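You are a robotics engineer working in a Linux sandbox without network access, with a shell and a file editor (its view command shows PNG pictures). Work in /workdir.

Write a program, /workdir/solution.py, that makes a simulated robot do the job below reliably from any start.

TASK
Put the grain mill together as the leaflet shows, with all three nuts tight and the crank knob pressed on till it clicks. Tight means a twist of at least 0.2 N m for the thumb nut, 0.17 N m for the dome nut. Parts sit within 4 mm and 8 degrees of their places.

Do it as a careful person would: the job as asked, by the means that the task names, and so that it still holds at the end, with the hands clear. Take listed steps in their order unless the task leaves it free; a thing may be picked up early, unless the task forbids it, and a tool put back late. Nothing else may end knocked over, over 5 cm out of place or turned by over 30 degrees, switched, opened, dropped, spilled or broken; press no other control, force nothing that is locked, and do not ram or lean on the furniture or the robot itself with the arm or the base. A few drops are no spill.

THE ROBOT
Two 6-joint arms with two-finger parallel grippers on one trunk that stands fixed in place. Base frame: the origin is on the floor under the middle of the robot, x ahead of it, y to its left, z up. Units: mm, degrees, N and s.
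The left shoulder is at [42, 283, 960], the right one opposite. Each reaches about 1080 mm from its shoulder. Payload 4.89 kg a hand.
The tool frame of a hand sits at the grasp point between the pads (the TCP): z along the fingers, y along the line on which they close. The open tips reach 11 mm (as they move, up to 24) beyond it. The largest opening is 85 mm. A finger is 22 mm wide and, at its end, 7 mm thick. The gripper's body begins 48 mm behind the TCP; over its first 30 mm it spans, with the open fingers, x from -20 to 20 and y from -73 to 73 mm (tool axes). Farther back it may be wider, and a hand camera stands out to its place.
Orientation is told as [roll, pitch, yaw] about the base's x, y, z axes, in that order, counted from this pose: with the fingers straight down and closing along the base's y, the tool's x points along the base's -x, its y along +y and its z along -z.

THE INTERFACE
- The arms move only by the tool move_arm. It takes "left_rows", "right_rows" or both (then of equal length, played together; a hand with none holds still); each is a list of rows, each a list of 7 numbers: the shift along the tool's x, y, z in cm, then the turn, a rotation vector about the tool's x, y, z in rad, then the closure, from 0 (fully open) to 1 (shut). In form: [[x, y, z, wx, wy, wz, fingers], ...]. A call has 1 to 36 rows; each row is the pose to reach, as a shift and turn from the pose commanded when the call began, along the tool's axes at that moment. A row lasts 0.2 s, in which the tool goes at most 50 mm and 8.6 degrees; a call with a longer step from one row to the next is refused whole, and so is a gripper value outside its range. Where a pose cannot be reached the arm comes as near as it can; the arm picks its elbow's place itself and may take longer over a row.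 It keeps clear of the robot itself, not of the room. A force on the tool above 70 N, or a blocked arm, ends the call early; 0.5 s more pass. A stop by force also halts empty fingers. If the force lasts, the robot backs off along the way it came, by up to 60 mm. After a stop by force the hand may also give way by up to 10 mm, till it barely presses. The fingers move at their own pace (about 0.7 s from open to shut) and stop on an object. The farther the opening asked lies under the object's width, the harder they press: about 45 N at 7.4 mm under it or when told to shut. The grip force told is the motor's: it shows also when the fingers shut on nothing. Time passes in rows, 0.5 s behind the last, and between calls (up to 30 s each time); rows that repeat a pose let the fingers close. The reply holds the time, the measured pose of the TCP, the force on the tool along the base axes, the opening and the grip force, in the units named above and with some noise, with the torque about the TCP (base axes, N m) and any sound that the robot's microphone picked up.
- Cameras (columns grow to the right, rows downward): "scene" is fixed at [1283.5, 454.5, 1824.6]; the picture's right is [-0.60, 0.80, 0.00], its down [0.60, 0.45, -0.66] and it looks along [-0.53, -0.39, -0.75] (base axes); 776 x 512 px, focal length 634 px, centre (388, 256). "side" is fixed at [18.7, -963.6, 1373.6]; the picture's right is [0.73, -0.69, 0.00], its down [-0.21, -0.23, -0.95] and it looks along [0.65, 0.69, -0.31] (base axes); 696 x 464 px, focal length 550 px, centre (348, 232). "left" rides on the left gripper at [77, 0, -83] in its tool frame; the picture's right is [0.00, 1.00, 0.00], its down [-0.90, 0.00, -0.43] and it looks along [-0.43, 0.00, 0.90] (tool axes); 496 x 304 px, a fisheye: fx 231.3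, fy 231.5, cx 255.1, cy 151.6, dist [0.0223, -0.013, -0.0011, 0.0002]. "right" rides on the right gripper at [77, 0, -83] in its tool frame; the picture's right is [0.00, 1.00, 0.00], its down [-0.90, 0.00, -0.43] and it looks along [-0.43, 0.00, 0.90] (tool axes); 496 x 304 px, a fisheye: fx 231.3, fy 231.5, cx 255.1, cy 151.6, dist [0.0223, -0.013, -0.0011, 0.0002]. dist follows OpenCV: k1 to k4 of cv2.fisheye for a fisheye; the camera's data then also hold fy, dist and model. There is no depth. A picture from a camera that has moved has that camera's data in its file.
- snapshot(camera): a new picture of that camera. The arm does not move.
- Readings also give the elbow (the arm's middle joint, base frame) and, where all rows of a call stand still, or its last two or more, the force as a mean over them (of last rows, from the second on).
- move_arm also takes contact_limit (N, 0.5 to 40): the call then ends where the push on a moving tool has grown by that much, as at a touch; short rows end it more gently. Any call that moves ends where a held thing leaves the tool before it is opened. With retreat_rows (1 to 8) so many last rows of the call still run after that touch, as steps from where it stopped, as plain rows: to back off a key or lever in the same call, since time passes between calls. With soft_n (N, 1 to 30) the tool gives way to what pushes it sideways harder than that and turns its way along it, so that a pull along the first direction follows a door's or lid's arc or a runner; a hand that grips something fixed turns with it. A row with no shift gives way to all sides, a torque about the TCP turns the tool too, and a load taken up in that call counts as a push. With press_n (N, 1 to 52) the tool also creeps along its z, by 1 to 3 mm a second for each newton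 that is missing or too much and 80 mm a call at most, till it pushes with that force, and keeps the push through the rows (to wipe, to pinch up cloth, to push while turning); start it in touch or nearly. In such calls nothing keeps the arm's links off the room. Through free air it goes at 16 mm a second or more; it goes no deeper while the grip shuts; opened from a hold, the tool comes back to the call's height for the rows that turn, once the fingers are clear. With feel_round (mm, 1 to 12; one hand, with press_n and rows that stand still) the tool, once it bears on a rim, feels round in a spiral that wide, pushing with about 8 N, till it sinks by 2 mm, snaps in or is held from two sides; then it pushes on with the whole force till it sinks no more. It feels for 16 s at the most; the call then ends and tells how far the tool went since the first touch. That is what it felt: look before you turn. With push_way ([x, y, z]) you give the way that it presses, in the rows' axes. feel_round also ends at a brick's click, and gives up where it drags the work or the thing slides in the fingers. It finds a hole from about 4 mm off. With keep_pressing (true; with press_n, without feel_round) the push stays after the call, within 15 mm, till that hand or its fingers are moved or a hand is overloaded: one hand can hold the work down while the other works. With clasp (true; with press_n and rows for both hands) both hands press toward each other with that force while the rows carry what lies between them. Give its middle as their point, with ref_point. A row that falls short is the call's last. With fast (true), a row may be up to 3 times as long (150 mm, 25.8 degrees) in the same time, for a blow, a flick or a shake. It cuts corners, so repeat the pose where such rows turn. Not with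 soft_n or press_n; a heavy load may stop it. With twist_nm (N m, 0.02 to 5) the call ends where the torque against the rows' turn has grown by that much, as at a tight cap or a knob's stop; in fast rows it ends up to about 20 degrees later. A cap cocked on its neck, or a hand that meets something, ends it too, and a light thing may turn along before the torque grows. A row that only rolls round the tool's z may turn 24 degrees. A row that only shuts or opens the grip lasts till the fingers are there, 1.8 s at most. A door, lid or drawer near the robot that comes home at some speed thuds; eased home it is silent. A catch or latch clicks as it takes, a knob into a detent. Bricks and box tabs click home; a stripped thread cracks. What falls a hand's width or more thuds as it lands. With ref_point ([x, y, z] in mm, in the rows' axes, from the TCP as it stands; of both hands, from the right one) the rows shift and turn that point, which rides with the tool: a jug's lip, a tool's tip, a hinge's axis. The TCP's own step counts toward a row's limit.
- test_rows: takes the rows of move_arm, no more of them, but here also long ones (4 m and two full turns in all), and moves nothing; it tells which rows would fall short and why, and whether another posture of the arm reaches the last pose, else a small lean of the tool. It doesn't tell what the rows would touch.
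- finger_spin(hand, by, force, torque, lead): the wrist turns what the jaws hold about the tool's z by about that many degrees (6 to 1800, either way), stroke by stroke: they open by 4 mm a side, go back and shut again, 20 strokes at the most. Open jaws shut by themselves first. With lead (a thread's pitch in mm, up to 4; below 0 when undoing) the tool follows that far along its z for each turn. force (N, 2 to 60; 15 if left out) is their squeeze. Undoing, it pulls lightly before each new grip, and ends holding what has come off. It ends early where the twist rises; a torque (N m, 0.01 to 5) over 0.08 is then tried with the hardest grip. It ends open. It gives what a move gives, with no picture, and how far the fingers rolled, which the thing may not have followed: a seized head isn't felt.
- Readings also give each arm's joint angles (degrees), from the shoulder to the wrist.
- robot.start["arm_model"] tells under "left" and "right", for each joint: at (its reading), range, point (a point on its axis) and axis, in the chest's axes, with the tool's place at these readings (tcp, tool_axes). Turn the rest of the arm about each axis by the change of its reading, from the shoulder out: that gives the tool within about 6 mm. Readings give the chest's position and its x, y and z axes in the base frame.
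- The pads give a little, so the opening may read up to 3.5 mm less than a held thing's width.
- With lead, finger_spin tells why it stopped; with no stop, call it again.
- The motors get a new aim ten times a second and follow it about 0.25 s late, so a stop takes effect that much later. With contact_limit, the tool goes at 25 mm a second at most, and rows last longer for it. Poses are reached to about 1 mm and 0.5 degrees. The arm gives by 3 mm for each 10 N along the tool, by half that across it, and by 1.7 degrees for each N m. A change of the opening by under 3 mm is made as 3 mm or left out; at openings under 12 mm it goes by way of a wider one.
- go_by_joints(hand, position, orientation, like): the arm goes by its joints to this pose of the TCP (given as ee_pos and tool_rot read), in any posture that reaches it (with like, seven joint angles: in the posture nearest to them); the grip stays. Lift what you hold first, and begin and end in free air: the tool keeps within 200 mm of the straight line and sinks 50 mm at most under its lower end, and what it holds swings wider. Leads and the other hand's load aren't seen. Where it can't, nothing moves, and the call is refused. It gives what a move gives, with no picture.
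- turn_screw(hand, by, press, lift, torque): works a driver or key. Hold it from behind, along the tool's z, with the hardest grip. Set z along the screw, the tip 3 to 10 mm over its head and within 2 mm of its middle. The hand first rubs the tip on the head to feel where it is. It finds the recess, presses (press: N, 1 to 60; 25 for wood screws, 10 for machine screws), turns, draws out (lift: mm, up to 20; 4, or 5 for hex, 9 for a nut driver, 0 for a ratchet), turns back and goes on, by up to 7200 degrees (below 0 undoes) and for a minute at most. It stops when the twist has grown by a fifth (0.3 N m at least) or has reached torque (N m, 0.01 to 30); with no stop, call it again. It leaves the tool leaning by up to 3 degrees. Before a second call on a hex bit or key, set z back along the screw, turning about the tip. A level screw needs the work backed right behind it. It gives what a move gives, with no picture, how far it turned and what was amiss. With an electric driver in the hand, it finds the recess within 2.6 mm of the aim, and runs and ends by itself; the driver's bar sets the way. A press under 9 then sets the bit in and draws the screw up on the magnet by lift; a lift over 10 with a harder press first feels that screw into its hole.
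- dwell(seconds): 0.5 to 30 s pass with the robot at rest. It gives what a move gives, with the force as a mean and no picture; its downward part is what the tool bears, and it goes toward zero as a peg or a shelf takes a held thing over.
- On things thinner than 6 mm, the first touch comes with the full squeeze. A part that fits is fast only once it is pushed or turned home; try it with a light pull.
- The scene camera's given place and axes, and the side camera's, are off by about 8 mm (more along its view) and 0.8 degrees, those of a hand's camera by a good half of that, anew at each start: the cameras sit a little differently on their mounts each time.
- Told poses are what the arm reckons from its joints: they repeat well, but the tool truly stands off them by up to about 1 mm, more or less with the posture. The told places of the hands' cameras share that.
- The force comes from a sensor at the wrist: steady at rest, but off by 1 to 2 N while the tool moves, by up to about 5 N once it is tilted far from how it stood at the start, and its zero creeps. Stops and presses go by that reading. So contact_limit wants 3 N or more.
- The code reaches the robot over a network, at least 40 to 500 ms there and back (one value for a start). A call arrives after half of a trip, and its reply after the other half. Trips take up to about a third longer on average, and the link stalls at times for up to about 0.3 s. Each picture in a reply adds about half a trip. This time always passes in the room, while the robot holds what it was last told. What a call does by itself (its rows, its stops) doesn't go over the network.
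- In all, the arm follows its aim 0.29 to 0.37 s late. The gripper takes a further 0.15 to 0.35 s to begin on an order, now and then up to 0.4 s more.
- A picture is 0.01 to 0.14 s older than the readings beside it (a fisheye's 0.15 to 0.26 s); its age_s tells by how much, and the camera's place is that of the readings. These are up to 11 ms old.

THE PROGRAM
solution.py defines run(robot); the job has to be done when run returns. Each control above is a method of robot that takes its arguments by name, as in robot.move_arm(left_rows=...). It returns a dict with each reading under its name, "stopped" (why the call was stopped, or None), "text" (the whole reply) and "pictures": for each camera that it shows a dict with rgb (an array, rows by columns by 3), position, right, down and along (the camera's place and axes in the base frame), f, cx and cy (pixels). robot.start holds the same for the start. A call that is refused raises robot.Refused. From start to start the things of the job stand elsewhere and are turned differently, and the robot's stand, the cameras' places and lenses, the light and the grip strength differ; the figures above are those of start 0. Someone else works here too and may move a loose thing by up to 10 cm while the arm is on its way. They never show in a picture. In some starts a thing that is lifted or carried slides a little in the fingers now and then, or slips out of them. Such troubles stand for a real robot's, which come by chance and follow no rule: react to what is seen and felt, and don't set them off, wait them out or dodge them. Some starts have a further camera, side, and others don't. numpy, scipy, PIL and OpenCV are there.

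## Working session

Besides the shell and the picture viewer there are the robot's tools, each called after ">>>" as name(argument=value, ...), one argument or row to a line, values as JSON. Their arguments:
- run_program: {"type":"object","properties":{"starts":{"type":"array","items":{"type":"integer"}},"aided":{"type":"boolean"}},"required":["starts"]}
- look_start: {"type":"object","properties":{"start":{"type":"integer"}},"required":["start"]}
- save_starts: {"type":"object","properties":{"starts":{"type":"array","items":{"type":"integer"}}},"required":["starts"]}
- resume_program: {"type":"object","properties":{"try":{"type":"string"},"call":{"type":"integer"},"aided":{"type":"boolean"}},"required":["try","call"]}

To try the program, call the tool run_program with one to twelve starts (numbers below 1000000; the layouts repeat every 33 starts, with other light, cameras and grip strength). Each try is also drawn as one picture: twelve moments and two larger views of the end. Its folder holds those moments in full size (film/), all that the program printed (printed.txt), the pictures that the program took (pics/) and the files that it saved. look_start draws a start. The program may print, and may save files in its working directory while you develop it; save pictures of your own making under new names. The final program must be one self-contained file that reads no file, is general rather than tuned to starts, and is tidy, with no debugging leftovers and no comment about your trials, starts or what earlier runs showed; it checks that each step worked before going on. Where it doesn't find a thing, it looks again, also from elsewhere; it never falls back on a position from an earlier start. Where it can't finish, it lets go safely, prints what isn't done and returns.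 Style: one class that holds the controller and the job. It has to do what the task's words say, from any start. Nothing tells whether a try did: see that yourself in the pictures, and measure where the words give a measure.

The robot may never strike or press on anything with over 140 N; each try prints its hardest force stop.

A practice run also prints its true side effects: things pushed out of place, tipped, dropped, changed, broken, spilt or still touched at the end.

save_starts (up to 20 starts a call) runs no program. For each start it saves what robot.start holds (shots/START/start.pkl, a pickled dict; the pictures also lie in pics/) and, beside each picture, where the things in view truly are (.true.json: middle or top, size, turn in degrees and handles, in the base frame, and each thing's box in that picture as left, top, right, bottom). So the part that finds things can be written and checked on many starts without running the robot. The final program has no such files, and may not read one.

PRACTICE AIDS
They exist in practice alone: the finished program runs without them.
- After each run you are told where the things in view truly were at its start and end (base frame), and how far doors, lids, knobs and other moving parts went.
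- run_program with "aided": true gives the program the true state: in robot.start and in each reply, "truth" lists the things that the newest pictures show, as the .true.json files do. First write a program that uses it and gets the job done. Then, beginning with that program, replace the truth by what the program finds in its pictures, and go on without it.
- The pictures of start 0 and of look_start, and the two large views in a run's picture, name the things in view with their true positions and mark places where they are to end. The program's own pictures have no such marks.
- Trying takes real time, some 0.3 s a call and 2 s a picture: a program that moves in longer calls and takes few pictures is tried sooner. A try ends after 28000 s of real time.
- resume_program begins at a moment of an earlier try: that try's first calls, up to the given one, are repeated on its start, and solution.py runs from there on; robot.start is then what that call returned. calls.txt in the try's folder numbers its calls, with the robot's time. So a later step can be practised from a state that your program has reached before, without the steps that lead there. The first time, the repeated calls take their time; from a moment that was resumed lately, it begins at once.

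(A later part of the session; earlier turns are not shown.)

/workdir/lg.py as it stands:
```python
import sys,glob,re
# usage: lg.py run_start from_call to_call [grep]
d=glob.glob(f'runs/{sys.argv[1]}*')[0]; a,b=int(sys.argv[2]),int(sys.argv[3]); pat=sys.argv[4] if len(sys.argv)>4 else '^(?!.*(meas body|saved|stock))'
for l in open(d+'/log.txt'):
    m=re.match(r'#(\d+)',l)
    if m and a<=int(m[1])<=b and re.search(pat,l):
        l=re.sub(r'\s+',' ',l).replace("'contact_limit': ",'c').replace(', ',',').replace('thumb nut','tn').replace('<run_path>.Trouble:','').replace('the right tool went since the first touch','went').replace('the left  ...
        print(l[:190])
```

```bash
cd /workdir && cat src/e_motion.py src/x_dev.py src/y_exp.py src/y_full.py && cat mock.py rv.py
```

```text
class Trouble(Exception):
    """A step did not work out."""


class MillJob:
    """Controls the arms and works through the leaflet."""

    def __init__(self, robot):
        self.robot = robot
        self.state = robot.start
        self.closure = {hand: closure_for(self.opening(hand)) for hand in SIDE}
        self.aim = {hand: self.pose(hand) for hand in SIDE}
        self.aim_age = {hand: 1 for hand in SIDE}
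        self.held = {hand: None for hand in SIDE}
        self.trail = {hand: [] for hand in SIDE}
        self.idle_force = {hand: 0.0 for hand in SIDE}
        self.told_mount = {hand: compose(inverse(self.pose(hand)), told_eye(robot.start["pictures"][hand])) for hand in SIDE}
        self.mount = {}
        self.parts = {name: Record(name=name, kind=KINDS[kind], look=LOOKS[kind], shape=SHAPES[kind], pose=None, seat=None,
                                   lost_at=None, perched=False, views=[], misses=[]) for name, kind in PART_KINDS.items()}
        self.body = self.parts["body"]
        self.fixtures = {}
        self.mill_lost = False
        self.undone = []

    # ------------------------------------------------------------ readings and moves

    def command(self, control, **arguments):
        """Makes a call and tells why it was stopped; a held part that is gone is trouble."""
        self.state = getattr(self.robot, control)(**arguments)
        for hand, hold in self.held.items():
            if hold and self.opening(hand) < hold.width - min(hold.width / 2, 9):
                hold.part.pose, hold.part.lost_at, hold.part.views = None, self.held_pose(hand)[0], []
                self.held[hand] = None
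                for each in SIDE:
                    self.track_aim(each)
                raise Trouble(f"the {hold.part.name} slipped out of the fingers")
        return self.state["stopped"]

    def pose(self, hand):
        angles = self.state[hand + "_tool_rot"]
        return vec(*self.state[hand + "_ee_pos"]), Rotation.from_euler("xyz", angles, degrees=True).as_matrix() @ DOWN

    def opening(self, hand):
        return self.state[hand + "_opening"]

    def force(self, hand):
        return vec(*self.state[hand + "_force"])

    def wrist(self, hand):
        return arm_posture(hand, self.aim[hand]).roll

    def held_pose(self, hand):
        return compose(self.pose(hand), self.held[hand].pose)

    def track_aim(self, hand, aim=None):
        """Keeps the pose that a hand is told to hold, from which its next rows count.

        The joints stick a little, so the readings scatter round that pose and are averaged into it."""
        position, matrix = self.pose(hand)
        if aim is None or self.miss(hand, aim) > 3:
            self.aim[hand], self.aim_age[hand] = (position, matrix), 1
            return False
        self.aim_age[hand] = min(self.aim_age[hand] + 1, 5)
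        gain = 1 / self.aim_age[hand]
        self.aim[hand] = aim[0] + gain * (position - aim[0]), aim[1] @ turn(gain * turn_of(aim[1].T @ matrix))
        return True

    def play(self, paths, **options):
        """Sends each hand along its stack of poses, a row for each; tells why it was stopped."""
        done, total = 0, len(next(iter(paths.values()))[0])
        while done < total:
            rows = {}
            for hand, (positions, matrices) in paths.items():
                shift, matrix = compose(inverse(self.aim[hand]), (positions[done:done + 36], matrices[done:done + 36]))
                rows[hand] = np.column_stack([shift / 10, np.radians(turn_of(matrix)),
                                              np.full(len(shift), self.closure[hand])])
            if any(np.linalg.norm(row[0, :3]) > 4.95 or np.linalg.norm(row[0, 3:6]) > 0.149 for row in rows.values()):
                return "fell short"
            wide = np.max([np.linalg.norm(row[:, 3:6], axis=1) for row in rows.values()], axis=0) > 2.9
            count = int(wide.argmax()) if wide.any() else len(wide)
            stopped = self.command("move_arm", **{hand + "_rows": row[:count].tolist() for hand, row in rows.items()},
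                                   **options)
            done += count
            for hand, (positions, matrices) in paths.items():
                last = done - 1
                if stopped:
                    last = np.linalg.norm(positions - self.pose(hand)[0], axis=1).argmin()
                    way = unit(positions[-1] - self.aim[hand][0])
                    self.track_aim(hand, (positions[last] + way * (way @ (self.pose(hand)[0] - positions[last])),
                                          matrices[last]))
                else:
                    self.track_aim(hand, (positions[last], matrices[last]))
            if stopped:
                return stopped
        return None

    @staticmethod
    def paced(ways, rest):
        """Turns ways (positions, matrices, mm per row) into rows that start and end gently."""
        clocks = {}
        for hand, (positions, matrices, pace) in ways.items():
            angles = np.linalg.norm(turn_of(np.swapaxes(matrices[:-1], 1, 2) @ matrices[1:]), axis=1)
            costs = np.maximum(np.linalg.norm(np.diff(positions, axis=0), axis=1) / pace, angles / 7.5)
            clocks[hand] = np.append(0, np.cumsum(costs + 1e-6))
        longest = max(clock[-1] for clock in clocks.values())
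        if longest < 1:
            speeds = [1] + [0] * rest
        else:
            speeds = [0.5] + [1] * int(np.ceil(longest - 1.2)) + [0.5, 0.2] + [0] * rest
        share = np.cumsum(speeds) / np.sum(speeds)
        paths = {}
        for hand, (positions, matrices, _) in ways.items():
            place = np.interp(share * clocks[hand][-1], clocks[hand], np.arange(len(positions)))
            index = np.minimum(place.astype(int), len(positions) - 2)
            part = (place - index)[:, None]
            step = turn_of(np.swapaxes(matrices[index], 1, 2) @ matrices[index + 1])
            paths[hand] = (positions[index] + part * (positions[index + 1] - positions[index]),
                           matrices[index] @ turn(part * step))
        return paths

    def glide(self, goals, pace=25.0, rest=1, **options):
        """Moves the hands on straight lines, at pace mm per row."""
        ways = {hand: (np.array([self.aim[hand][0], goal[0]]), np.array([self.aim[hand][1], goal[1]]), pace)
                for hand, goal in goals.items()}
        return self.play(self.paced(ways, rest), **options)

    def shift(self, hand, by, pace=25.0, **options):
        position, matrix = self.aim[hand]
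        return self.glide({hand: (position + by, matrix)}, pace, **options)

    def miss(self, hand, goal):
        position, matrix = self.pose(hand)
        return np.linalg.norm(position - goal[0]) + np.linalg.norm(turn_of(matrix.T @ goal[1]))

    def settle(self, hand, goal):
        """Takes out what a long move leaves between a hand and its goal."""
        if self.miss(hand, goal) > 1.4:
            self.glide({hand: goal}, 10)

    def set_jaws(self, hands, opening):
        self.closure.update({hand: closure_for(opening) for hand in hands})
        self.command("move_arm", **{hand + "_rows": [[0] * 6 + [self.closure[hand]]] * 2 for hand in hands})

    def roll(self, hand, angle, step, pitch=0.0, **options):
        """Rolls the tool about its z, by step degrees a row, following a thread of this pitch."""
        angles = np.linspace(0, angle, int(abs(angle) / step) + 2)[1:]
        rows = [[0, 0, pitch * each / 3600, 0, 0, np.radians(each), self.closure[hand]] for each in angles]
        stopped = self.command("move_arm", **{hand + "_rows": rows}, **options)
        self.track_aim(hand)
        return stopped

    def press(self, hand, force, rows, **options):
        """Pushes straight down with a steady force."""
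        self.bear_along(hand, force, (np.array([self.aim[hand][0]] * rows), np.array([self.aim[hand][1]] * rows)), **options)

    def bear_along(self, hand, force, poses, **options):
        """Follows level poses while pushing straight down; the wrist's sensor reads some force in free air, too."""
        self.play({hand: poses}, press_n=float(np.clip(force + self.idle_force[hand], 1, 52)),
                  push_way=(-self.aim[hand][1].T @ UP).tolist(), **options)
        self.aim[hand] = raised(self.aim[hand], self.pose(hand)[0][2] - self.aim[hand][0][2])

    # ------------------------------------------------------------ free travel

    def blocks(self, without=()):
        """Everything that stands in the hands' way."""
        held = [hold.part.name for hold in self.held.values() if hold]
        blocks = [COUNTER_BLOCK] + [each for name, pose in self.fixtures.items() for each in part_blocks(FIXTURES[name], pose)]
        for part in self.parts.values():
            if part.pose is not None and part.name not in held and part.name not in without:
                blocks += part_blocks(part.kind, part.pose)
        return np.array(blocks)

    def tool_balls(self, hand):
        """The gripper as it is now, and what it holds."""
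        hold = self.held[hand]
        balls = gripper_balls(np.clip(self.opening(hand), 0, FULL_OPENING))
        if hold:
            return np.vstack([balls, np.column_stack([carried(hold.pose, hold.part.kind.balls[:, :3]),
                                                      hold.part.kind.balls[:, 3]])])
        return np.vstack([balls, gripper_balls(FULL_OPENING * (1 - self.closure[hand]))])

    def leg(self, hand, start, goal):
        """A way from pose to pose over everything between, upright at both ends; None if out of reach."""
        (yaw, tilt), (end_yaw, end_tilt) = split_turn(start[1] @ DOWN), split_turn(goal[1] @ DOWN)
        blocks, balls = self.blocks(), self.tool_balls(hand)
        length = np.linalg.norm((goal[0] - start[0])[:2])
        for spin in sorted(wrap(end_yaw - yaw) + vec(0, 360, -360), key=abs):
            effort = length + 2 * abs(spin) + 2 * np.linalg.norm(end_tilt - tilt)
            share = np.linspace(0, 1, int(effort / 10) + 2)
            matrices = turn(tilt + np.outer(share, end_tilt - tilt)) @ rot_z(yaw + share * spin) @ DOWN
            positions = start[0] + np.outer(share, goal[0] - start[0])
            roll = arm_posture(hand, (positions, matrices)).roll
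            if abs(np.diff(roll)).max() > 90:
                continue
            centres, radii = hand_balls(hand, (positions, matrices), balls)
            for margin in (28, 18, 10, 5):
                heights = positions[:, 2] + np.maximum(lift_needed(blocks, centres, radii + margin), 0)
                heights = (heights - effort * abs(share[:, None] - share)).max(1)
                heights = np.minimum(np.maximum.accumulate(heights), np.maximum.accumulate(heights[::-1])[::-1])
                way = np.column_stack([positions[:, :2], heights])
                if reach_margin(hand, (way, matrices)).min() > min(reach_margin(hand, start), 0) - 3:
                    pace = np.concatenate([[22], np.full(len(share) - 1, 42 if margin > 15 else 20), [22]])
                    return np.vstack([start[0], way, goal[0]]), np.concatenate([[start[1]], matrices, [goal[1]]]), pace
        return None

    def route(self, hand, goal):
        """A way to the goal: direct, or else by a pose that the hand came from or by a neutral one."""
        way = self.leg(hand, self.aim[hand], goal)
        for via in [*self.trail[hand][:-3:-1], (vec(520, 120 * SIDE[hand], 1200), DOWN)]:
            first = way is None and self.leg(hand, self.aim[hand], via)
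            second = first and self.leg(hand, via, goal)
            if second:
                way = [np.concatenate([a, b[skip:]]) for a, b, skip in zip(first, second, (1, 1, 0))]
        return way

    def travel(self, goals, rest=1):
        """Brings the hands to their goals through free air."""
        for _ in range(3):
            ways = {hand: self.route(hand, goal) for hand, goal in goals.items()}
            if any(way is None for way in ways.values()):
                raise Trouble("no free way to a pose")
            for hand in goals:
                self.trail[hand].append(self.aim[hand])
            stopped = self.play(self.paced(ways, rest))
            if stopped and stopped != "fell short" and "left the tool" not in stopped:
                raise Trouble("stopped on the way: " + stopped)
            if all(self.miss(hand, goal) < 9 for hand, goal in goals.items()):
                return
        raise Trouble("a pose was not reached")

    def park(self, hand):
        if self.miss(hand, PARKED[hand]) > 30:
            self.travel({hand: PARKED[hand]}, rest=0)

    # ------------------------------------------------------------ planning grips

    def room(self, hand, poses, openings, blocks):
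        """Least distance between the gripper and the blocks; the tips may come 4 mm nearer."""
        balls = [gripper_balls(opening) for opening in openings]
        for ball in balls:
            ball[:12, 3] -= 4
        centres, radii = hand_balls(hand, poses, np.vstack(balls))
        blocks = blocks[block_offsets(blocks, poses[0].mean(0))[0] < 330]
        return np.concatenate([gaps(blocks, centres[k:k + 64], radii).min(-1) for k in range(0, len(centres), 64)])

    def rate(self, hand, poses, openings, blocks, rise, allowed=True):
        """Scores tool poses by the room round the gripper and the reach up to rise over them."""
        reach = np.minimum(reach_margin(hand, poses), reach_margin(hand, raised(poses, rise)))
        score = np.full(len(reach), -np.inf)
        fine = (reach > 0) & (abs(poses[1][:, 2, 1]) < 0.45) & (poses[1][:, 2, 2] < 0.1) & allowed
        if fine.any():
            room = self.room(hand, (poses[0][fine], poses[1][fine]), openings, blocks)
            score[fine] = np.where(room > 2, 7 - 60 / np.clip(room, 1, 12) - 120 / np.minimum(reach[fine] + 10, 60), -np.inf)
        return score

    def seat_of(self, step):
        return compose(self.parts[step.on].pose, step.seat)

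    def plan_grip(self, part, goals, rise, grips):
        """The best hand, grip and goal to take a part from where it lies, coming in from rise over the goal."""
        kind, best = part.kind, None
        blocks = self.blocks(without=[part.name])
        pose = levelled(part.pose) if kind.round else part.pose
        starts = spun([pose, compose(pose, (kind.height * UP, DOWN))] if kind.reversible else [pose], kind.spins)
        for grip, hand, play in product(sorted(grips, key=lambda grip: grip.cost), SIDE, (kind.play, 7)):
            cost = grip.cost + (kind.play - play) / 2
            if best and best.score > -cost:
                continue
            takes, puts = compose(starts, grip.pose), compose(raised(goals, grip.drop), grip.pose)
            take = self.rate(hand, takes, (grip.width, grip.width + play), blocks, 50) - strain(takes[1])
            if take.max() == -np.inf:
                continue
            for matrix in part.misses:
                take -= 15 * (np.einsum("nij,ij->n", takes[1], matrix) > 2.8)
< truncated lines 278-342 >
...urn super().command(control, **a)
        except self.robot.Refused as e:
            self.note('REFUSED',e); raise
        finally:
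            self.calls+=1; s=self.state
            self.trace.append((self.calls,control,a,{k:v for k,v in s.items() if k not in('pictures','truth')}))
            hs=[h for h in SIDE if h+'_rows' in a]; opts={k:v for k,v in a.items() if 'rows' not in k and k!='push_way'}
            ex=self.extra()
            if opts or s['stopped'] or ex:
                for h in hs:
                    where=seen_from(self.body.pose,self.held_pose(h)[0] if self.held[h] else self.pose(h)[0]) if self.body.pose else self.pose(h)[0]
                    self.note('    ',h[0],opts,r1(where),'F',r1(s[h+'_force']),'Mz',s[h+'_moment'][2],'op',s[h+'_opening'],s[h+'_grasp_force'],'q',round(s[h+'_joint angles'][-1]),(s['stopped'] or '').split(';')[0].replace('stopped in row','STOP').replace(' hand): the force on the tool changed by as much as was asked',')')[:90],ex)
    def extra(self):
        return ' | '.join(l for l in self.state['text'].split('\n') if l.strip() and not any(l.startswith(k) for k in('time','left','right','chest','stopped')))[:200]
    def truth(self, r):
        out={}
        for t in r['truth'] if isinstance(r['truth'],list) else r['truth']['things']:
            n=TRUTH_NAMES.get(t['name'],t['name'])
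            if n=='thumb nut': n='second thumb nut' if 'first thumb nut' in out else 'first thumb nut'
            out[n]=t
        return out
    def snapshot(self, hand):
        r=self.robot.snapshot(camera=hand); self.calls+=1; picture=r['pictures'][hand]
        v=new_view(picture, compose(told_eye(picture), inverse(self.told_mount[hand])), self.opening(hand))
        T=self.truth(r) if r.get('truth') else {}; self.seen.update(T); v.call=self.calls; h=self.held[hand]
        self.metas.append(dict(call=self.calls,hand=hand,lens=v.lens,tool=v.tool,opening=v.opening,truth=T,mount=self.mount.get(hand),piece=self.piece,
                               held=h and (h.part.name,h.pose),poses={n:(p.pose,p.seat) for n,p in self.parts.items()}))
        return v
    def err(self,name,pose):
        ts=[t for n,t in self.seen.items() if PART_KINDS.get(n)==PART_KINDS[name]]
        if not ts or pose is None: return ''
        c=point_of(pose,self.parts[name].shape.centre); t=min(ts,key=lambda t:np.linalg.norm(vec(*t['centre'])-c))
        return f"err {r1(c-t['centre'])} tilt {slant(pose[1]):.0f}/{t['tilt']} yaw {yaw_of(pose[1]):.0f}/{t['yaw']:.0f}"
    def gauge(self, hold, view, mount):
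        old=hold.gripped; super().gauge(hold,view,mount); c=hold.part.shape.centre
        self.note('  gauge' if hold.gripped is old else '  gauge SLID',r1(point_of(hold.pose,c)-point_of(old,c)),r1(turn_of(hold.pose[1]@old[1].T)),f'{hold.score:.2f}',self.err(hold.part.name,compose(view.tool,hold.pose)))
    def confirm(self, part, hand):
        ok=super().confirm(part,hand)
        self.note(' confirm',part.name,ok,len(part.views),f'{match_score(part.shape,part.pose,sights_of(part.views)):.2f}',self.err(part.name,part.pose)); return ok
    def hunt(self, part, last, attempt):
        super().hunt(part,last,attempt); self.note(' HUNT',part.name,attempt,self.err(part.name,part.pose))
    def reach_for(self, part, planner):
        p=super().reach_for(part,planner)
        self.note(' plan',planner.__name__,*(p and (p.hand,f'{p.score:.1f} cost {p.grip.cost:.1f} play {p.play} tilt {slant(compose(p.start,p.grip.pose)[1]@DOWN):.0f} drop {p.grip.drop}',self.err(part.name,part.pose)) or ['NONE'])); return p
    def is_caught(self,hand,shake):
        r=super().is_caught(hand,shake); a,b=[t[3] for t in self.trace[-3:-1]]
        self.note('  caught',r,r1(np.linalg.norm(vec(*a[hand+'_ee_pos'])-b[hand+'_ee_pos'])),'of',2*shake,'dF',r1(vec(*a[hand+'_force'])-b[hand+'_force'])); return r
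    def press_tight(self,hand,nut):
        r=super().press_tight(hand,nut); self.note('  felt',nut.name,round(r,2)); return r
    def still_there(self,plan):
        r=super().still_there(plan)
        if not r: self.note('  NOT THERE')
        return r
    def measure(self, part, views, slack, focus=None, spread=3, start=None):
        f=super().measure(part,views,slack,focus,spread,start)
        if spread==3 and (start is None or part is self.body or slack[0]==2.5):
            d=compose(inverse(part.pose),f.pose); self.note('  meas',part.name,'focus' if focus else '',len(views),f'{f.score:.2f}',r1(d[0]),r1(turn_of(d[1])),self.err(part.name,f.pose))
        return f
    def measure_spin(self, part, *a):
        super().measure_spin(part,*a); self.note(' spin',part.name,round(yaw_of(part.seat[1]),1),self.err(part.name,part.pose))
    def take_stock(self):
        super().take_stock()
        for n,p in self.parts.items(): self.note(' stock',n,p.pose is not None and r1(p.pose[0],0),self.err(n,p.pose))
    def come_clear(self):
        self.note('!!!! CLEAR',traceback.format_exc(limit=0).strip()[-150:]); super().come_clear()
    def attempt(self, action, *a):
        self.note('==',self.piece,action.__name__,*a,f'cpu {time.process_time():.0f}')
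        super().attempt(action,*a); self.piece+=1; self.save()
    def save(self):
        d={k:v for k,v in self.__dict__.items() if k not in('robot','state','parts','body','held')}
        d['poses']={n:(p.pose,p.seat) for n,p in self.parts.items()}
        pickle.dump(d,open(f'state_{self.piece}.pkl','wb')); self.note('   saved',self.piece,'at call',self.calls)
    def load(self, run, piece):
        import glob
        d=pickle.load(open(glob.glob(f'/workdir/runs/{run}*')[0]+f'/state_{piece}.pkl','rb'))
        for n,(pose,seat) in d.pop('poses').items(): self.parts[n].pose,self.parts[n].seat=pose,seat
        self.__dict__.update(d); self.skip=piece
    skip=0; until=99
    def pieces(self): return super().pieces()[self.skip:self.until]
    def dump(self):
        pickle.dump(self.metas,open('metas.pkl','wb')); pickle.dump(self.trace,open('trace.pkl','wb'))
def run(robot):
    tr={c:a for c,ctl,a,s in pickle.load(open('/workdir/runs/034_start121/trace.pkl','rb'))}
    def show(tag):
        for h in SIDE:
            r=robot.snapshot(camera=h)
            print(tag,h,[t for t in (r['truth'] if isinstance(r['truth'],list) else r['truth']['things']) if t['name'] in('mill body',)])
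    show('lifted')
    robot.move_arm(**tr[48]); show('carried')
    robot.move_arm(**tr[49]); show('down')
    robot.move_arm(**tr[50]); show('open')
def run(robot):
    j=Dev(robot)
    try: j.run()
    finally: j.dump()
import pickle,sys,time,traceback
import solution as S
from solution import *
F={**pickle.load(open('found0.pkl','rb')),**pickle.load(open('found1.pkl','rb'))}
T0=pickle.load(open('truth0.pkl','rb'))
start0=pickle.load(open('shots/0/start.pkl','rb'))
S.fit=lambda shape,pose,*a,**k: pose
S.edge_score=lambda *a: .7
S.edges_in_view=lambda *a: 100
S.sights_of=lambda v: v
S.paint_score=lambda *a: .5
S.refit=lambda look,pose,*a,**k: Record(pose=pose,score=.5)
S.print=lambda *a:0
class Refused(Exception): pass
class Robot:
    Refused=Refused
    def __init__(s):
        s.start=dict(start0); s.P={h:(vec(*start0[h+'_ee_pos']),DOWN) for h in SIDE}; s.op={h:85.3 for h in SIDE}; s.t=0; s.n=0; s.worst={}; s.turned=0
    def dwell(s,**a): return s.last
    def move_arm(s,**a):
        j=s.job; stopped=None; s.n+=1; text=''
        for h in SIDE:
            rows=a.get(h+'_rows')
            if rows is None: continue
            rows=np.array(rows,float); assert 1<=len(rows)<=36,len(rows)
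            poses=compose(s.P[h],(rows[:,:3]*10,turn(np.degrees(rows[:,3:6]))))
            allp=np.vstack([s.P[h][0],poses[0]]); allm=np.concatenate([[s.P[h][1]],poses[1]])
            st=turn_of(np.swapaxes(allm[:-1],1,2)@allm[1:]); pure=abs(st[:,:2]).max(1)<.01
            if np.linalg.norm(np.diff(allp,axis=0),axis=1).max()>50 or (np.linalg.norm(st,axis=1)>np.where(pure,24,8.6)).any(): raise Refused('long row '+traceback.extract_stack()[-4].name)
            where=next(f.name for f in traceback.extract_stack()[::-1] if f.name not in('move_arm','command','play','glide','shift','travel','settle','park','inspect','<genexpr>'))
            m=reach_margin(h,poses).min()
            if m<-4: s.worst[f'reach:{where}:{j.what}']=round(m)
            if j.body.pose is not None and where not in('descend','grasp','come_onto','stroke','roll','touch_top','set_jaws','press','carry_mill','move','push_tray_home','aim_at_seat'):
                c,r=hand_balls(h,poses,j.tool_balls(h)); g=gaps(j.blocks(),c,r).min(1)
                if g.min()<min(0,g[0]-1,g[-1]-1): s.worst[f'hit:{where}:{j.what}']=round(g.min())
            s.P[h]=(poses[0][-1],poses[1][-1]); n=len(rows)
            if where=='push_tray_home' and 'contact_limit' in a and s.pushed: stopped='force'
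            s.pushed=where=='push_tray_home' and 'contact_limit' in a
            if where=='touch_top' and 'contact_limit' in a: stopped='force'; s.P[h]=raised(s.P[h],6)
            if 'twist_nm' in a:
                s.turned+=1
                if a['twist_nm']<.2 and s.turned>6 or 'press_n' in a: stopped='torque'; s.turned=0
            if 'press_n' in a: text='heard: snap'
            want=85.3*(1-rows[-1,6])
            if rows[-1,6]<1 or where=='touch_top': s.op[h]=want
            elif where=='stroke': s.op[h]=25
            elif where=='set_jaws':
                up=traceback.extract_stack()[-4].name; s.op[h]={'grasp':s.width,'carry_mill':8,'set_crank':24}.get(up,0)
            elif not j.held[h] and where not in('roll','carry_mill'): s.op[h]=0
        s.t+=n*.2+1
        r=dict(start0,stopped=stopped,text=text,time_s=s.t)
        for h in SIDE:
            r[h+'_ee_pos']=s.P[h][0].tolist(); r[h+'_tool_rot']=Rotation.from_matrix(s.P[h][1]@DOWN).as_euler('xyz',degrees=True).tolist(); r[h+'_opening']=s.op[h]
        s.last=r; return r
    width=0; pushed=False
class Mock(MillJob):
    what=''; pics=0
    def take_stock(s):
        f=F[s.st]; s.mount={h:EYE for h in SIDE}; s.plans=[]
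        for n,p in f.items():
            if n in s.parts: s.parts[n].pose=p
            else: s.fixtures[n]=p
        s.parts['crank'].pose=compose(f['crank'],placed(-45))
        t=[x for x in T0[s.st%33] if x['name']=='mill body'][0]; s.body.pose=(f['body'][0],rot_z(t['yaw']))
        for n,p in s.parts.items():
            if p.pose is None: p.pose=(f['small board'][0]+[-60,-150,0],np.eye(3)); s.plans.append('missing '+n)
        s.parts['spindle'].pose=s.keyed(s.parts['spindle'],s.parts['spindle'].pose)
    def look(s,h): s.pics+=1; s.robot.t+=.7; return Record(eye=compose(s.pose(h),EYE))
    def confirm(s,part,hand):
        part.views=s.inspect(hand,[point_of(part.pose,part.shape.centre)]*2,125+.8*part.shape.size,part.views,without=[part.name])
        if len(part.views)<2: s.robot.worst['views:'+part.name]=len(part.views)
        return True
    def look_at(s,part,*a,**k):
        v=super().look_at(part,*a,**k)
        if len(v)<2: s.robot.worst['seatviews:'+part.name]=len(v)
        return v
    def measure_spin(s,part,*a): s.seat(part,placed(*part.seat[0],yaw_of(part.seat[1])))
    def press_tight(s,*a): super().press_tight(*a); return 1
    def still_there(s,plan): s.look(plan.hand); return True
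    def is_caught(s,hand,shake): return True
    def reach_for(s,step,planner):
        p=super().reach_for(step,planner)
        if not p: return p
        s.robot.width=p.grip.width
        if planner.__name__=='plan_move': s.plans.append(f'SHIFT{r1(p.goal[0]-s.fixtures["small board"][0],0)}w{p.grip.width}t{slant(p.goal[1]):.0f}')
        if p.score<-14 or planner.__name__=='plan_move': s.plans.append(f"{step.name[:7]}:{p.hand[0]}{p.score:.0f}/t{slant(compose(p.start,p.grip.pose)[1]@DOWN):.0f}")
        return p
    def descend(s,hand,goal,gates,lowest):
        return super().descend(hand,goal,gates,s.held[hand].drop if lowest!=-4 else 0)
    def carry_mill(s,goal):
        s.plans.append(f'MOVE{r1(goal[0][:2]-s.body.pose[0][:2],0)}{wrap(yaw_of(goal[1])-yaw_of(s.body.pose[1])):.0f}'); super().carry_mill(goal)
    def attempt(s,action,*a):
        s.what=(a[0] if a else action.__name__)
        try: action(*a)
        except (Trouble,Refused) as e:
            s.plans.append(f'!!{s.what}: {e} @'+'>'.join(f.name for f in traceback.extract_tb(e.__traceback__)[2:-1]))
            pickle.dump({k:v for k,v in s.__dict__.items() if k!='robot'},open(f'/tmp/fail_{s.st%33}_{s.what[:5]}.pkl','wb'))
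            if 'grip' in str(e) and s.what in STEPS:
                part=s.parts[s.what]; seat=compose(inverse(s.body.pose),s.seat_of(STEPS[s.what])); s.seat(part,seat)
            else: raise Trouble('x')
S.darkness=lambda view,pose: .3 if abs(wrap(yaw_of(pose[1])-yaw_of(J.body.pose[1])))<5 else 1
for st in [] if __name__!='__main__' else eval(sys.argv[1]) if len(sys.argv)>1 else sorted(F):
    if st not in F: continue
    r=Robot(); J=j=Mock(r); r.job=j; j.st=st; t=time.process_time()
    try: j.run()
    except Exception: traceback.print_exc(limit=-3)
    print(st%33,f'cpu{time.process_time()-t:.0f} t{r.t:.0f} n{r.n} p{j.pics}',*j.plans,r.worst,flush=True)
"""views of a run, with the job's state as it was"""
import pickle,glob,sys,os
from dv import *
import solution
sys.modules['<run_path>']=solution
def metas(run):
    d=glob.glob(f'/workdir/runs/{run}*')[0]; M=pickle.load(open(d+'/metas.pkl','rb'))
    files=sorted(glob.glob(d+'/pics/*.png'),key=lambda f:int(os.path.basename(f).split('_')[0]))
    files=[f for f in files if 'left' in f or 'right' in f][-len(M):]
    for m,f in zip(M,files): m['file']=f; m['dir']=d; assert m['hand'] in f,(f,m['hand'])
    return {m['call']:m for m in M}
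def view(m,blank=False):
    mount=m['mount'] or pickle.load(open(sorted(glob.glob(m['dir']+'/state_*.pkl'))[0],'rb'))['mount'][m['hand']]
    v=develop(Record(rgb=cv2.imread(m['file'])[...,::-1].astype(np.float32),lens=m['lens'],tool=m['tool'],opening=m['opening']),mount); v.mount=mount; v.truth=m['truth']; v.hand=m['hand']
    if blank and m['held']: blank_out(v.clear,v,shp(m['held'][0]),compose(v.tool,m['held'][1]))
    return v
def job(m):
    j=MillJob.__new__(MillJob); d=pickle.load(open(sorted(glob.glob(m['dir']+'/state_*.pkl'))[0],'rb')); d.pop('poses'); j.__dict__.update(d)
    j.parts={name: Record(name=name, kind=KINDS[kind], look=LOOKS[kind], shape=SHAPES[kind], pose=m['poses'][name][0], seat=m['poses'][name][1], lost_at=None, perched=False, views=[], misses=[]) for name, kind in PART_KINDS.items()}
    j.body=j.parts['body']; j.held={h:None for h in SIDE}; return j
def draw(v,items,scale=1):
    im=cv2.resize(np.ascontiguousarray(v.rgb[...,::-1].astype(np.uint8)),None,fx=scale,fy=scale,interpolation=cv2.INTER_CUBIC)
    for (shape,pose),col in zip(items,[(0,255,0),(255,0,255),(0,255,255)]*9):
        p,d,s=outline(shape,seen_from(pose,v.eye[0])[None])
        for x,y in (to_pixels(v.lens,v.eye,carried(pose,p[s]))+.5)*scale: cv2.circle(im,(int(x),int(y)),1,col,-1)
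    return im
```

```bash
cd /workdir && sed -n 272,322p src/e_motion.py && sed -n 1,22p src/x_dev.py && cat src/c_shape.py
```

```text
            takes, puts = compose(starts, grip.pose), compose(raised(goals, grip.drop), grip.pose)
            take = self.rate(hand, takes, (grip.width, grip.width + play), blocks, 50) - strain(takes[1])
            if take.max() == -np.inf:
                continue
            for matrix in part.misses:
                take -= 15 * (np.einsum("nij,ij->n", takes[1], matrix) > 2.8)
            put = self.rate(hand, puts, (grip.width, grip.width + 8), blocks, rise)
            roll = arm_posture(hand, takes).roll[:, None], arm_posture(hand, puts).roll
            score = take[:, None] + put - cost - (abs(roll[0] - roll[1]) + abs(roll[0]) / 2) / 120
            i, j = np.unravel_index(score.argmax(), score.shape)
            if score[i, j] > (best.score if best else -np.inf):
                best = Record(part=part, score=score[i, j], hand=hand, grip=grip, play=play,
                              start=(starts[0][i], starts[1][i]), goal=(goals[0][j], goals[1][j]))
        return best

    def plan_step(self, part):
        step = STEPS[part.name]
        return self.plan_grip(part, spun([self.seat_of(step)], part.kind.fits), step.rise + 2, part.kind.grips)

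    def free_places(self, part):
        """A few flat places near a part with much room round them."""
        board, blocks = self.fixtures["small board"][0], self.blocks(without=[part.name])
        spots = board + np.stack(np.meshgrid(np.arange(-70, 41, 10), np.arange(-240, 800, 10), [0]), -1).reshape(-1, 3)
        ring = spots[:, None] + circle(min(part.shape.size / 2 + 12, 45), 0, 8)
        floors = np.where(block_offsets(blocks, ring)[0] < 0, blocks[:, -1], 0).max(-1)
        spots[:, 2] = floors.max(1)
        room = np.where(blocks[:, -1] > spots[:, 2:] + 0.1, block_offsets(blocks, spots)[0], 99).min(1) - part.shape.size / 2
        fine = (spots[:, 2] < MAT + 2) & (np.ptp(floors, axis=1) < 1) & (room > 12)
        score = np.where(fine, np.minimum(room, 45) - np.linalg.norm(spots - part.pose[0], axis=1) / 25, -np.inf)
        places = []
        while len(places) < 3 and score.max() > -np.inf:
            places.append(spots[score.argmax()])
            score[np.linalg.norm(spots - places[-1], axis=1) < 90] = -np.inf
        return places

    def plan_move(self, part):
        """A grip that takes a part to a free place, upright or else lying, from where it can go to its seat."""
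        kind, places, step = part.kind, self.free_places(part), STEPS[part.name]
        due = step.on == "body" or self.parts[step.on].seat is not None
        attitudes = [([np.eye(3)], kind.spins)] if kind.round else [(yaws(30), [0])]
        if kind.round and kind.spare_grips:
            attitudes.append((yaws(45, 271, 90) @ rot_y(90), (0, 180)))
        for matrices, spins in attitudes:
            goals = [(place + resting_offset(part.shape, matrix), matrix) for place in places for matrix in matrices]
            goals = [goal for goal in goals if not due or self.plan_step(Record(**{**vars(part), "pose": goal}))]
            plan = goals and self.plan_grip(part, spun(goals, spins), 40, [*kind.grips, *kind.spare_grips])
            if plan:
                return plan
        return None


# ======================= DEV ONLY =======================
import pickle, time, os, traceback
TRUTH_NAMES = {'mill body':'body','mill spring':'spring','mill spindle':'spindle','stone casing':'casing','grain hopper':'hopper','mill bridge':'bridge','bronze bushing':'bushing','nylon collar':'collar','mill crank':'crank','flour tray':'tray','crank knob':'knob'}
def r1(v,d=1): return np.round(np.asarray(v,float),d).tolist()
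class Dev(MillJob):
    calls=0; out=None; trace=[]; metas=[]; seen={}; piece=0; saved=0; depth=0
    def __init__(self, robot, closure=None):
        if 'left_ee_pos' not in robot.start or robot.start.get('time_s',1)>0:
            st=dict(robot.dwell(seconds=.5)); st['pictures']={h:robot.snapshot(camera=h)['pictures'][h] for h in SIDE}; self.calls=3
            class Proxy:
                start=st
                def __getattr__(s,k): return getattr(real,k)
            real,robot=robot,Proxy()
        super().__init__(robot); self.closure.update(closure or {})
    def note(self,*a):
        if Dev.out is None: Dev.out=open('log.txt','w')
        print(f"#{self.calls} t{self.state['time_s']:.0f}",*a,file=Dev.out,flush=True)
    def command(self, control, **a):
        try:
            return super().command(control, **a)


# ---------------------------------------------------------------- how things look
# A shape is made of turned pieces and convex slabs. It is sampled into edge points
# (place, direction, outward side) and skin points (place, outward side) with their paints.

HERE = (np.zeros(3), np.eye(3))


def turned(paint, *profile, at=(0, 0, 0), tip=(0, 0, 0), lines=()):
    """A solid of revolution; the profile's (r, z) corners run outward, up and back in."""
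    return Record(paint=paint, profile=np.array(profile, float), frame=(vec(*at), turn(tip)), lines=lines)


def slab(paint, low, high, corner=0.0, lean=0.0):
    """A box, its upright edges rounded by corner and leaned about y."""
    low, high = vec(*low), vec(*high)
    half, arc = (high - low)[:2] / 2 - corner, np.linspace(0, 90, 4) if corner else [0]
    signs = (1, 1), (-1, 1), (-1, -1), (1, -1)
    outline = np.array([(low + high)[:2] / 2 + half * sign + rot_z(90 * k + angle)[:2, 0] * corner
                        for k, sign in enumerate(signs) for angle in arc])
    outline = outline[np.linalg.norm(outline - np.roll(outline, 1, 0), axis=1) > 0.01]
    sides = unit(np.cross(np.pad(np.roll(outline, -1, 0) - outline, ((0, 0), (0, 1))), UP))
    return Record(paint=paint, profile=None, outline=outline, low=low[2], high=high[2], sharp=not corner,
                  frame=(np.zeros(3), rot_y(lean)), normals=np.vstack([sides, UP, -UP]),
                  offsets=np.append((sides[:, :2] * outline).sum(1), [high[2], -low[2]]))


def spaced(start, end, step):
    count = max(round(np.linalg.norm(end - start) / step), 1)
    return start + np.outer((np.arange(count) + 0.5) / count, end - start)


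def edge_line(start, end, outward, step):
    points = spaced(start, end, step)
    return np.stack(np.broadcast_arrays(points, unit(end - start), unit(outward)), 1)


def edge_ring(radius, height, outward, step, at=(0, 0)):
    spokes = circle(1, 0, max(int(6.3 * radius / step), 8))
    return np.stack([radius * spokes + vec(*at, height), np.cross(UP, spokes), outward[0] * spokes + outward[1] * UP], 1)


def edge_square(half, height, step):
    corners = circle(half * 2 ** 0.5, height, 4) @ rot_z(45)
    return np.vstack([edge_line(corners[k - 1], corners[k], UP, step) for k in range(4)])


def sample_turned(piece, step):
    starts, ends = piece.profile, np.roll(piece.profile, -1, 0)
    normals = unit((ends - starts)[:, ::-1] * [1, -1])
    piece.cones = starts, ends - starts, normals
    edges = [edge_ring(radius, height, (1, 0), step) for radius, height in piece.lines]
    skin, flanks = [], []
    for start, end, before, normal in zip(starts, ends, np.roll(normals, 1, 0), normals):
        if start[0] and before @ normal < 0.8:
            edges.append(edge_ring(*start, unit(before + normal), step))
        if start[0] or end[0]:
            skin += [edge_ring(*spot, normal, 1.6 * step)[:, ::2] for spot in spaced(start, end, 1.6 * step)]
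            flanks += [(*spot, *normal) for spot in spaced(start, end, step) if normal[0] > 0.2]
    piece.flanks = np.array(flanks)
    return np.vstack(edges), np.vstack(skin)


def sample_slab(piece, step):
    edges, skin = [], []
    corners = np.pad(piece.outline, ((0, 0), (0, 1)))
    low, high = piece.low * UP, piece.high * UP
    for start, end, before, normal in zip(corners, np.roll(corners, -1, 0), np.roll(piece.normals[:-2], 1, 0), piece.normals):
        edges += [edge_line(start + low, end + low, normal - UP, step), edge_line(start + high, end + high, normal + UP, step)]
        if piece.sharp:
            edges.append(edge_line(start + low, start + high, before + normal, step))
    first, last = corners.min(0), corners.max(0)
    for row in spaced(first, vec(first[0], last[1], 0), 2 * step):
        end = vec(last[0], row[1], 0)
        skin += [edge_line(row + level, end + level, side, 2 * step)[:, ::2] for level, side in ((high, UP), (low, -UP))]
    return np.vstack(edges), np.vstack(skin)


def new_shape(step, *pieces, marks=(), centre=None):
    slabs = [piece for piece in pieces if piece.profile is None]

    def buried(points):
        inside = np.zeros(len(points), bool)
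        for piece in slabs:
            inside |= (seen_from(piece.frame, points) @ piece.normals.T < piece.offsets).all(-1)
        return inside

    edges, skin, paints = list(marks), [], []
    for piece in pieces:
        lines, spots = (sample_slab if piece.profile is None else sample_turned)(piece, step)
        lines, spots = lines @ piece.frame[1].T, spots @ piece.frame[1].T
        lines[:, 0] += piece.frame[0]
        spots[:, 0] += piece.frame[0]
        spots = spots[~buried(spots[:, 0] + 0.3 * spots[:, 1])]
        if piece.profile is None:
            across = 0.3 * np.cross(lines[:, 1], lines[:, 2])
            lines = lines[~(buried(lines[:, 0] + across) | buried(lines[:, 0] - across))]
        edges.append(lines)
        skin.append(spots)
        piece.rim = lines[:, 0]
        paints += [piece.paint] * len(spots)
    edges, skin = np.vstack(edges), np.vstack(skin)
    cloud = np.vstack([edges[:, 0], skin[:, 0]])
    return Record(edges=edges, skin=skin, paints=np.array(paints), cloud=cloud, pieces=pieces, screens=pieces, focus=None,
                  centre=vec(*centre) if centre else (cloud.min(0) + cloud.max(0)) / 2, size=np.ptp(cloud, axis=0).max())


def amid(shape, others, focus=None):
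    """A shape that others (shape, pose in its frame) partly hide; a focus (point, radius) limits what counts of it."""
    screens = [Record(**{**vars(piece), "frame": compose(pose, piece.frame)}) for other, pose in others for piece in other.pieces]
    return Record(**{**vars(shape), "screens": [*shape.pieces, *screens], "focus": focus})


def hidden(shape, points, eyes):
    """Which points are screened off; a row of points for each eye, all in the shape's frame."""
    covered = np.zeros(points.shape[:2], bool)
    ways = eyes[:, None] - points
    for piece in (piece for piece in shape.screens if piece.profile is None):
        height = seen_from(piece.frame, points) @ piece.normals.T - piece.offsets
        rate = ways @ piece.frame[1] @ piece.normals.T + 1e-9
        covered |= np.where(rate < 0, -height / rate, 0).max(-1) < np.where(rate > 0, -height / rate, 1).min(-1)
    for piece in (piece for piece in shape.screens if piece.profile is not None):
        (x, y, z), (dx, dy, dz) = (np.moveaxis(a, -1, 0)[..., None]
                                   for a in (seen_from(piece.frame, points), unit(ways) @ piece.frame[1]))
        (r0, z0), (run, rise), (out, up) = (a.T for a in piece.cones)
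        level = out * r0 + up * (z0 - z)
        a = out ** 2 * (dx * dx + dy * dy) - (up * dz) ** 2 + 1e-12
        b = out ** 2 * (x * dx + y * dy) + level * up * dz
        root = np.sqrt(np.maximum(b * b - a * (out ** 2 * (x * x + y * y) - level ** 2), 0))
        for far in ((-b - root) / a, (-b + root) / a):
            r, h = np.sqrt((x + far * dx) ** 2 + (y + far * dy) ** 2) - r0, z + far * dz - z0
            along = (r * run + h * rise) / (run ** 2 + rise ** 2)
            covered |= ((far > 0) & (abs(along - 0.5) <= 0.5) & (abs(r * out + h * up) < 0.02)).any(-1)
    return covered


def outline(shape, eyes):
    """Edge and silhouette points for each eye (in the shape's frame): places, directions, whether they show."""
    edges = [np.broadcast_to(shape.edges, (len(eyes),) + shape.edges.shape)]
    real = [np.ones(edges[0].shape[:2], bool)]
    for piece in (piece for piece in shape.pieces if piece.profile is not None):
        x, y, z = seen_from(piece.frame, eyes).T[..., None]
        radius, height, out, up = piece.flanks.T
        cosine = (radius - up / out * (z - height)) / (np.hypot(x, y) + 1e-6)
        for sign in (-1, 1):
            angle = np.arctan2(y, x) + sign * np.arccos(np.clip(cosine, -1, 1))
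            spokes = np.stack([np.cos(angle), np.sin(angle), 0 * angle], -1)
            flank = np.stack([radius[:, None] * spokes + np.outer(height, UP), np.outer(out, UP) - up[:, None] * spokes,
                              out[:, None] * spokes + np.outer(up, UP)], 2) @ piece.frame[1].T
            flank[:, :, 0] += piece.frame[0]
            edges.append(flank)
            real.append(abs(cosine) < 0.95)
    points, directions, outward = np.moveaxis(np.concatenate(edges, 1), 2, 0)
    shown = np.concatenate(real, 1) & (abs((unit(eyes[:, None] - points) * directions).sum(-1)) < 0.96)
    if shape.focus:
        shown &= np.linalg.norm(points - shape.focus[0], axis=-1) < shape.focus[1]
    return points, directions, shown & ~hidden(shape, points + 0.3 * outward, eyes)


def tube(paint, inner, outer, height, **options):
    return turned(paint, (inner, 0), (outer, 0), (outer, height), (inner, height), **options)


def post(x):
    return tube("steel", 0, 4, 122, at=(x, 0, 75))


SHAPES = {
    "body": new_shape(8, slab("wood", (-75, -75, 54), (75, 75, 75)), slab("wood", (-75, -75, 0), (75, 75, 10)),
                      slab("wood", (-75, -75, 10), (-50, 75, 54)), slab("wood", (50, -75, 10), (75, 75, 54)),
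                      slab("wood", (-50, 55, 10), (50, 75, 54)), post(-POST), post(POST),
                      marks=[edge_ring(4.5, 75, (0, 1), 3)]),
    "bed stone": new_shape(4, tube("grey stone", 12.7, 35, 19.8)),
    "spring": new_shape(2, tube("steel", 9, 11.6, 20, lines=[(11.6, z) for z in np.arange(2.3, 18, 2.2)])),
    "runner stone": new_shape(4, tube("pale stone", 0, 35.1, 22), marks=[edge_square(5.25, 22, 2), edge_ring(12, 22, (0, 1), 4)]),
    "spindle": new_shape(4, turned("steel", (0, 0), (5, 0), (5, 163), (3.3, 163), (3.3, 177), (0, 177))),
    "feed cone": new_shape(2, turned("black", (5, 0), (14.8, 0), (14.8, 7), (9.1, 21.8), (5, 21.8))),
    "casing": new_shape(5, tube("wood", 39.8, 50, 50)),
    "hopper": new_shape(5, turned("steel", (20, 0), (39, 0), (39, 7), (50, 7), (50, 11), (26, 11), (54, 40), (54.3, 57),
                                  (51.5, 57), (52, 42), (19.7, 8))),
    "bridge": new_shape(4, slab("red", (-75, -12.9, 0), (75, 12.9, 10), 12.9),
                        marks=[edge_ring(r, 10, (0, 1), 2.5, (x, 0)) for x, r in ((-POST, 4.2), (0, 8), (POST, 4.2))]),
    "thumb nut": new_shape(2, turned("brass", (4, 0), (7, 0), (7, 4.3), (12.7, 4.3), (12.7, 14.7), (4, 14.7))),
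    "bushing": new_shape(2, turned("copper", (5.3, 0), (7.7, 0), (7.7, 9), (11.8, 9), (11.8, 18.7), (5.3, 18.7))),
    "collar": new_shape(2, tube("white", 5, 10.1, 19.7)),
    "crank": new_shape(4, slab("red", (-11, -11, 0), (101, 11, 8), 11), tube("steel", 0, 4, 22, at=(PIN, 0, 8)),
                       marks=[edge_square(3.5, 8, 2)]),
    "dome nut": new_shape(2, turned("steel", (3, 0), (11.8, 0), (11.8, 14), (10.5, 17.3), (7, 19.8), (3, 20.8), (0, 21), (0, 12),
                                    lines=[(11.8, 13.2)])),
    "knob": new_shape(2.5, turned("wood", (4, 0), (10.5, 0), (10.5, 24), (14, 28), (15, 34), (14.5, 40), (11, 47), (0, 47),
                                  (0, 22), (4, 22))),
    "tray": new_shape(7, slab("wood", (-55.5, -56.5, 0), (55.5, -47.5, 46)), slab("wood", (-48, -47.5, 0), (48, 76.8, 4)),
                      slab("wood", (-48, -47.5, 4), (-43, 76.8, 40)), slab("wood", (43, -47.5, 4), (48, 76.8, 40)),
                      slab("wood", (-43, 71.2, 4), (43, 76.8, 40)), slab("wood", (-43, -47.5, 4), (43, -42, 40)),
                      tube("brass", 0, 8, 20, at=(0, -56.5, 23), tip=(90, 0, 0))),
    "small board": new_shape(12, slab("felt", (-100, -115, 0), (100, 115, 8), 12)),
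    "long board": new_shape(14, slab("felt", (-100, -230, 0), (100, 230, 8), 12), slab("wood", (45, -70, 8), (75, -40, 38))),
    "scale": new_shape(10, slab("black", (0, -82, 3), (215, 82, 18), 15), slab("white", (10, -30, 18), (35, 30, 18.5)),
                       centre=(30, 0, 18)),
    "sponge": new_shape(6, slab("brass", (-47, -32, 0), (47, 32, 24), 8), slab("green", (-47, -32, 24), (47, 32, 32), 8)),
    "leaflet": new_shape(14, slab("white", (3, -428, 2), (314, 0, 3), lean=-57), centre=(15, -20, 30)),
}
```

```bash
cd /workdir && python3 lg.py 034_start121 0 70 | cut -c1-220 | tail -32; cat runs/035_start121/printed.txt | cut -c1-300; ls runs/035_start121/pics; cat mall.sh; ls /tmp/mock* 2>/dev/null
```

```text
#27 t69 == 1 find_front cpu 71 
#30 t104 == 2 site_mill cpu 71 
#32 t112 l {c8} [69.2,3.6,181.8] F [-0.5,1.2,2.2] Mz 0.0 op 31.6 0.1 q -56 
#32 t112 r {c8} [-69.5,4.0,181.7] F [-0.7,0.4,0.6] Mz -0.09 op 32.5 0.1 q -43 
#45 t152 l {c8} [-65.5,6.9,182.0] F [-0.7,0.4,1.7] Mz 0.02 op 32.0 0.1 q -50 
#45 t152 r {c8} [58.8,-7.1,180.4] F [-1.0,0.4,0.3] Mz -0.12 op 32.5 0.0 q -36 
#56 t185 == 3 mount_part bed stone cpu 72 
#60 t193 confirm bed stone True 2 0.55 err [0.8,-0.6,-0.2] tilt 17/18 yaw -4/139 
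#62 t198 plan plan_step left -2.5 cost 2.0 play 15 tilt 17 drop 0 err [0.8,-0.1,-0.9] tilt 17/18 yaw -4/139 
#63 t202 l {c8} [-496.4,-72.6,30.8] F [1.1,0.8,1.6] Mz -0.04 op 84.8 0.1 q -40 
#67 t211 gauge SLID [0.2,0.0,6.0] [0.1,-1.3,-0.0] 0.52 err [1.1,-0.4,-3.6] tilt 1/1 yaw -44/102 
#68 t214 l {} [1.5,0.4,148.1] F [-0.1,0.8,-2.8] Mz -0.04 op 70.0 42.2 q -25 STOP 9 (left hand): the force on the tool passed its limit at 70 N (the readings are from stops so far: 1,the hard
#68 t214 !!!! CLEAR n row 9 (left hand): the force on the tool passed its limit at 70 N (the readings are from after the stop); the commanded pose is now the measured one 
#69 t219 l {} [-495.3,-60.2,33.3] F [0.6,0.2,-0.7] Mz -0.01 op 70.0 41.8 q -40 stops so far: 1,the hardest at 70 N 
#70 t220 l {} [-499.0,-60.6,43.0] F [-0.4,1.1,-1.4] Mz -0.05 op 70.0 42.0 q -40 stops so far: 1,the hardest at 70 N 
lifted left [{'name': 'mill body', 'centre': [609.0, 89.0, 1068.0], 'size': [150.0, 150.0, 197.0], 'yaw': 179.0, 'tilt': 5, 'foot_top_z': [962.0, 1175.0]}]
lifted right [{'name': 'mill body', 'centre': [609.0, 89.0, 1068.0], 'size': [150.0, 150.0, 197.0], 'yaw': 179.0, 'tilt': 5, 'foot_top_z': [962.0, 1175.0]}]
carried left [{'name': 'mill body', 'centre': [616.0, 99.0, 1068.0], 'size': [150.0, 150.0, 197.0], 'yaw': 90.0, 'tilt': 8, 'foot_top_z': [960.0, 1176.0]}]
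carried right [{'name': 'mill body', 'centre': [616.0, 98.0, 1068.0], 'size': [150.0, 150.0, 197.0], 'yaw': 90.0, 'tilt': 8, 'foot_top_z': [960.0, 1176.0]}]
down left [{'name': 'mill body', 'centre': [617.0, 109.0, 1037.0], 'size': [150.0, 150.0, 197.0], 'yaw': 92.0, 'tilt': 22, 'foot_top_z': [915.0, 1159.0]}]
down right [{'name': 'mill body', 'centre': [617.0, 109.0, 1037.0], 'size': [150.0, 150.0, 197.0], 'yaw': 92.0, 'tilt': 22, 'foot_top_z': [915.0, 1159.0]}]
open left [{'name': 'mill body', 'centre': [621.0, 107.0, 1035.0], 'size': [150.0, 150.0, 197.0], 'yaw': 92.0, 'tilt': 23, 'foot_top_z': [915.0, 1155.0]}]
open right [{'name': 'mill body', 'centre': [621.0, 107.0, 1035.0], 'size': [150.0, 150.0, 197.0], 'yaw': 92.0, 'tilt': 23, 'foot_top_z': [915.0, 1155.0]}]
062_left.json
062_left.png
063_right.json
063_right.png
066_left.json
066_left.png
067_right.json
067_right.png
069_left.json
069_left.png
070_right.json
070_right.png
073_left.json
073_left.png
074_right.json
074_right.png
export OMP_NUM_THREADS=1; rm -f /tmp/fail_*; (python3 mock.py 'range(33,66,2)' > o0.txt 2>&1 &  python3 mock.py 'range(34,66,2)' > o1.txt 2>&1; wait); cat o0.txt o1.txt | sort -n
```

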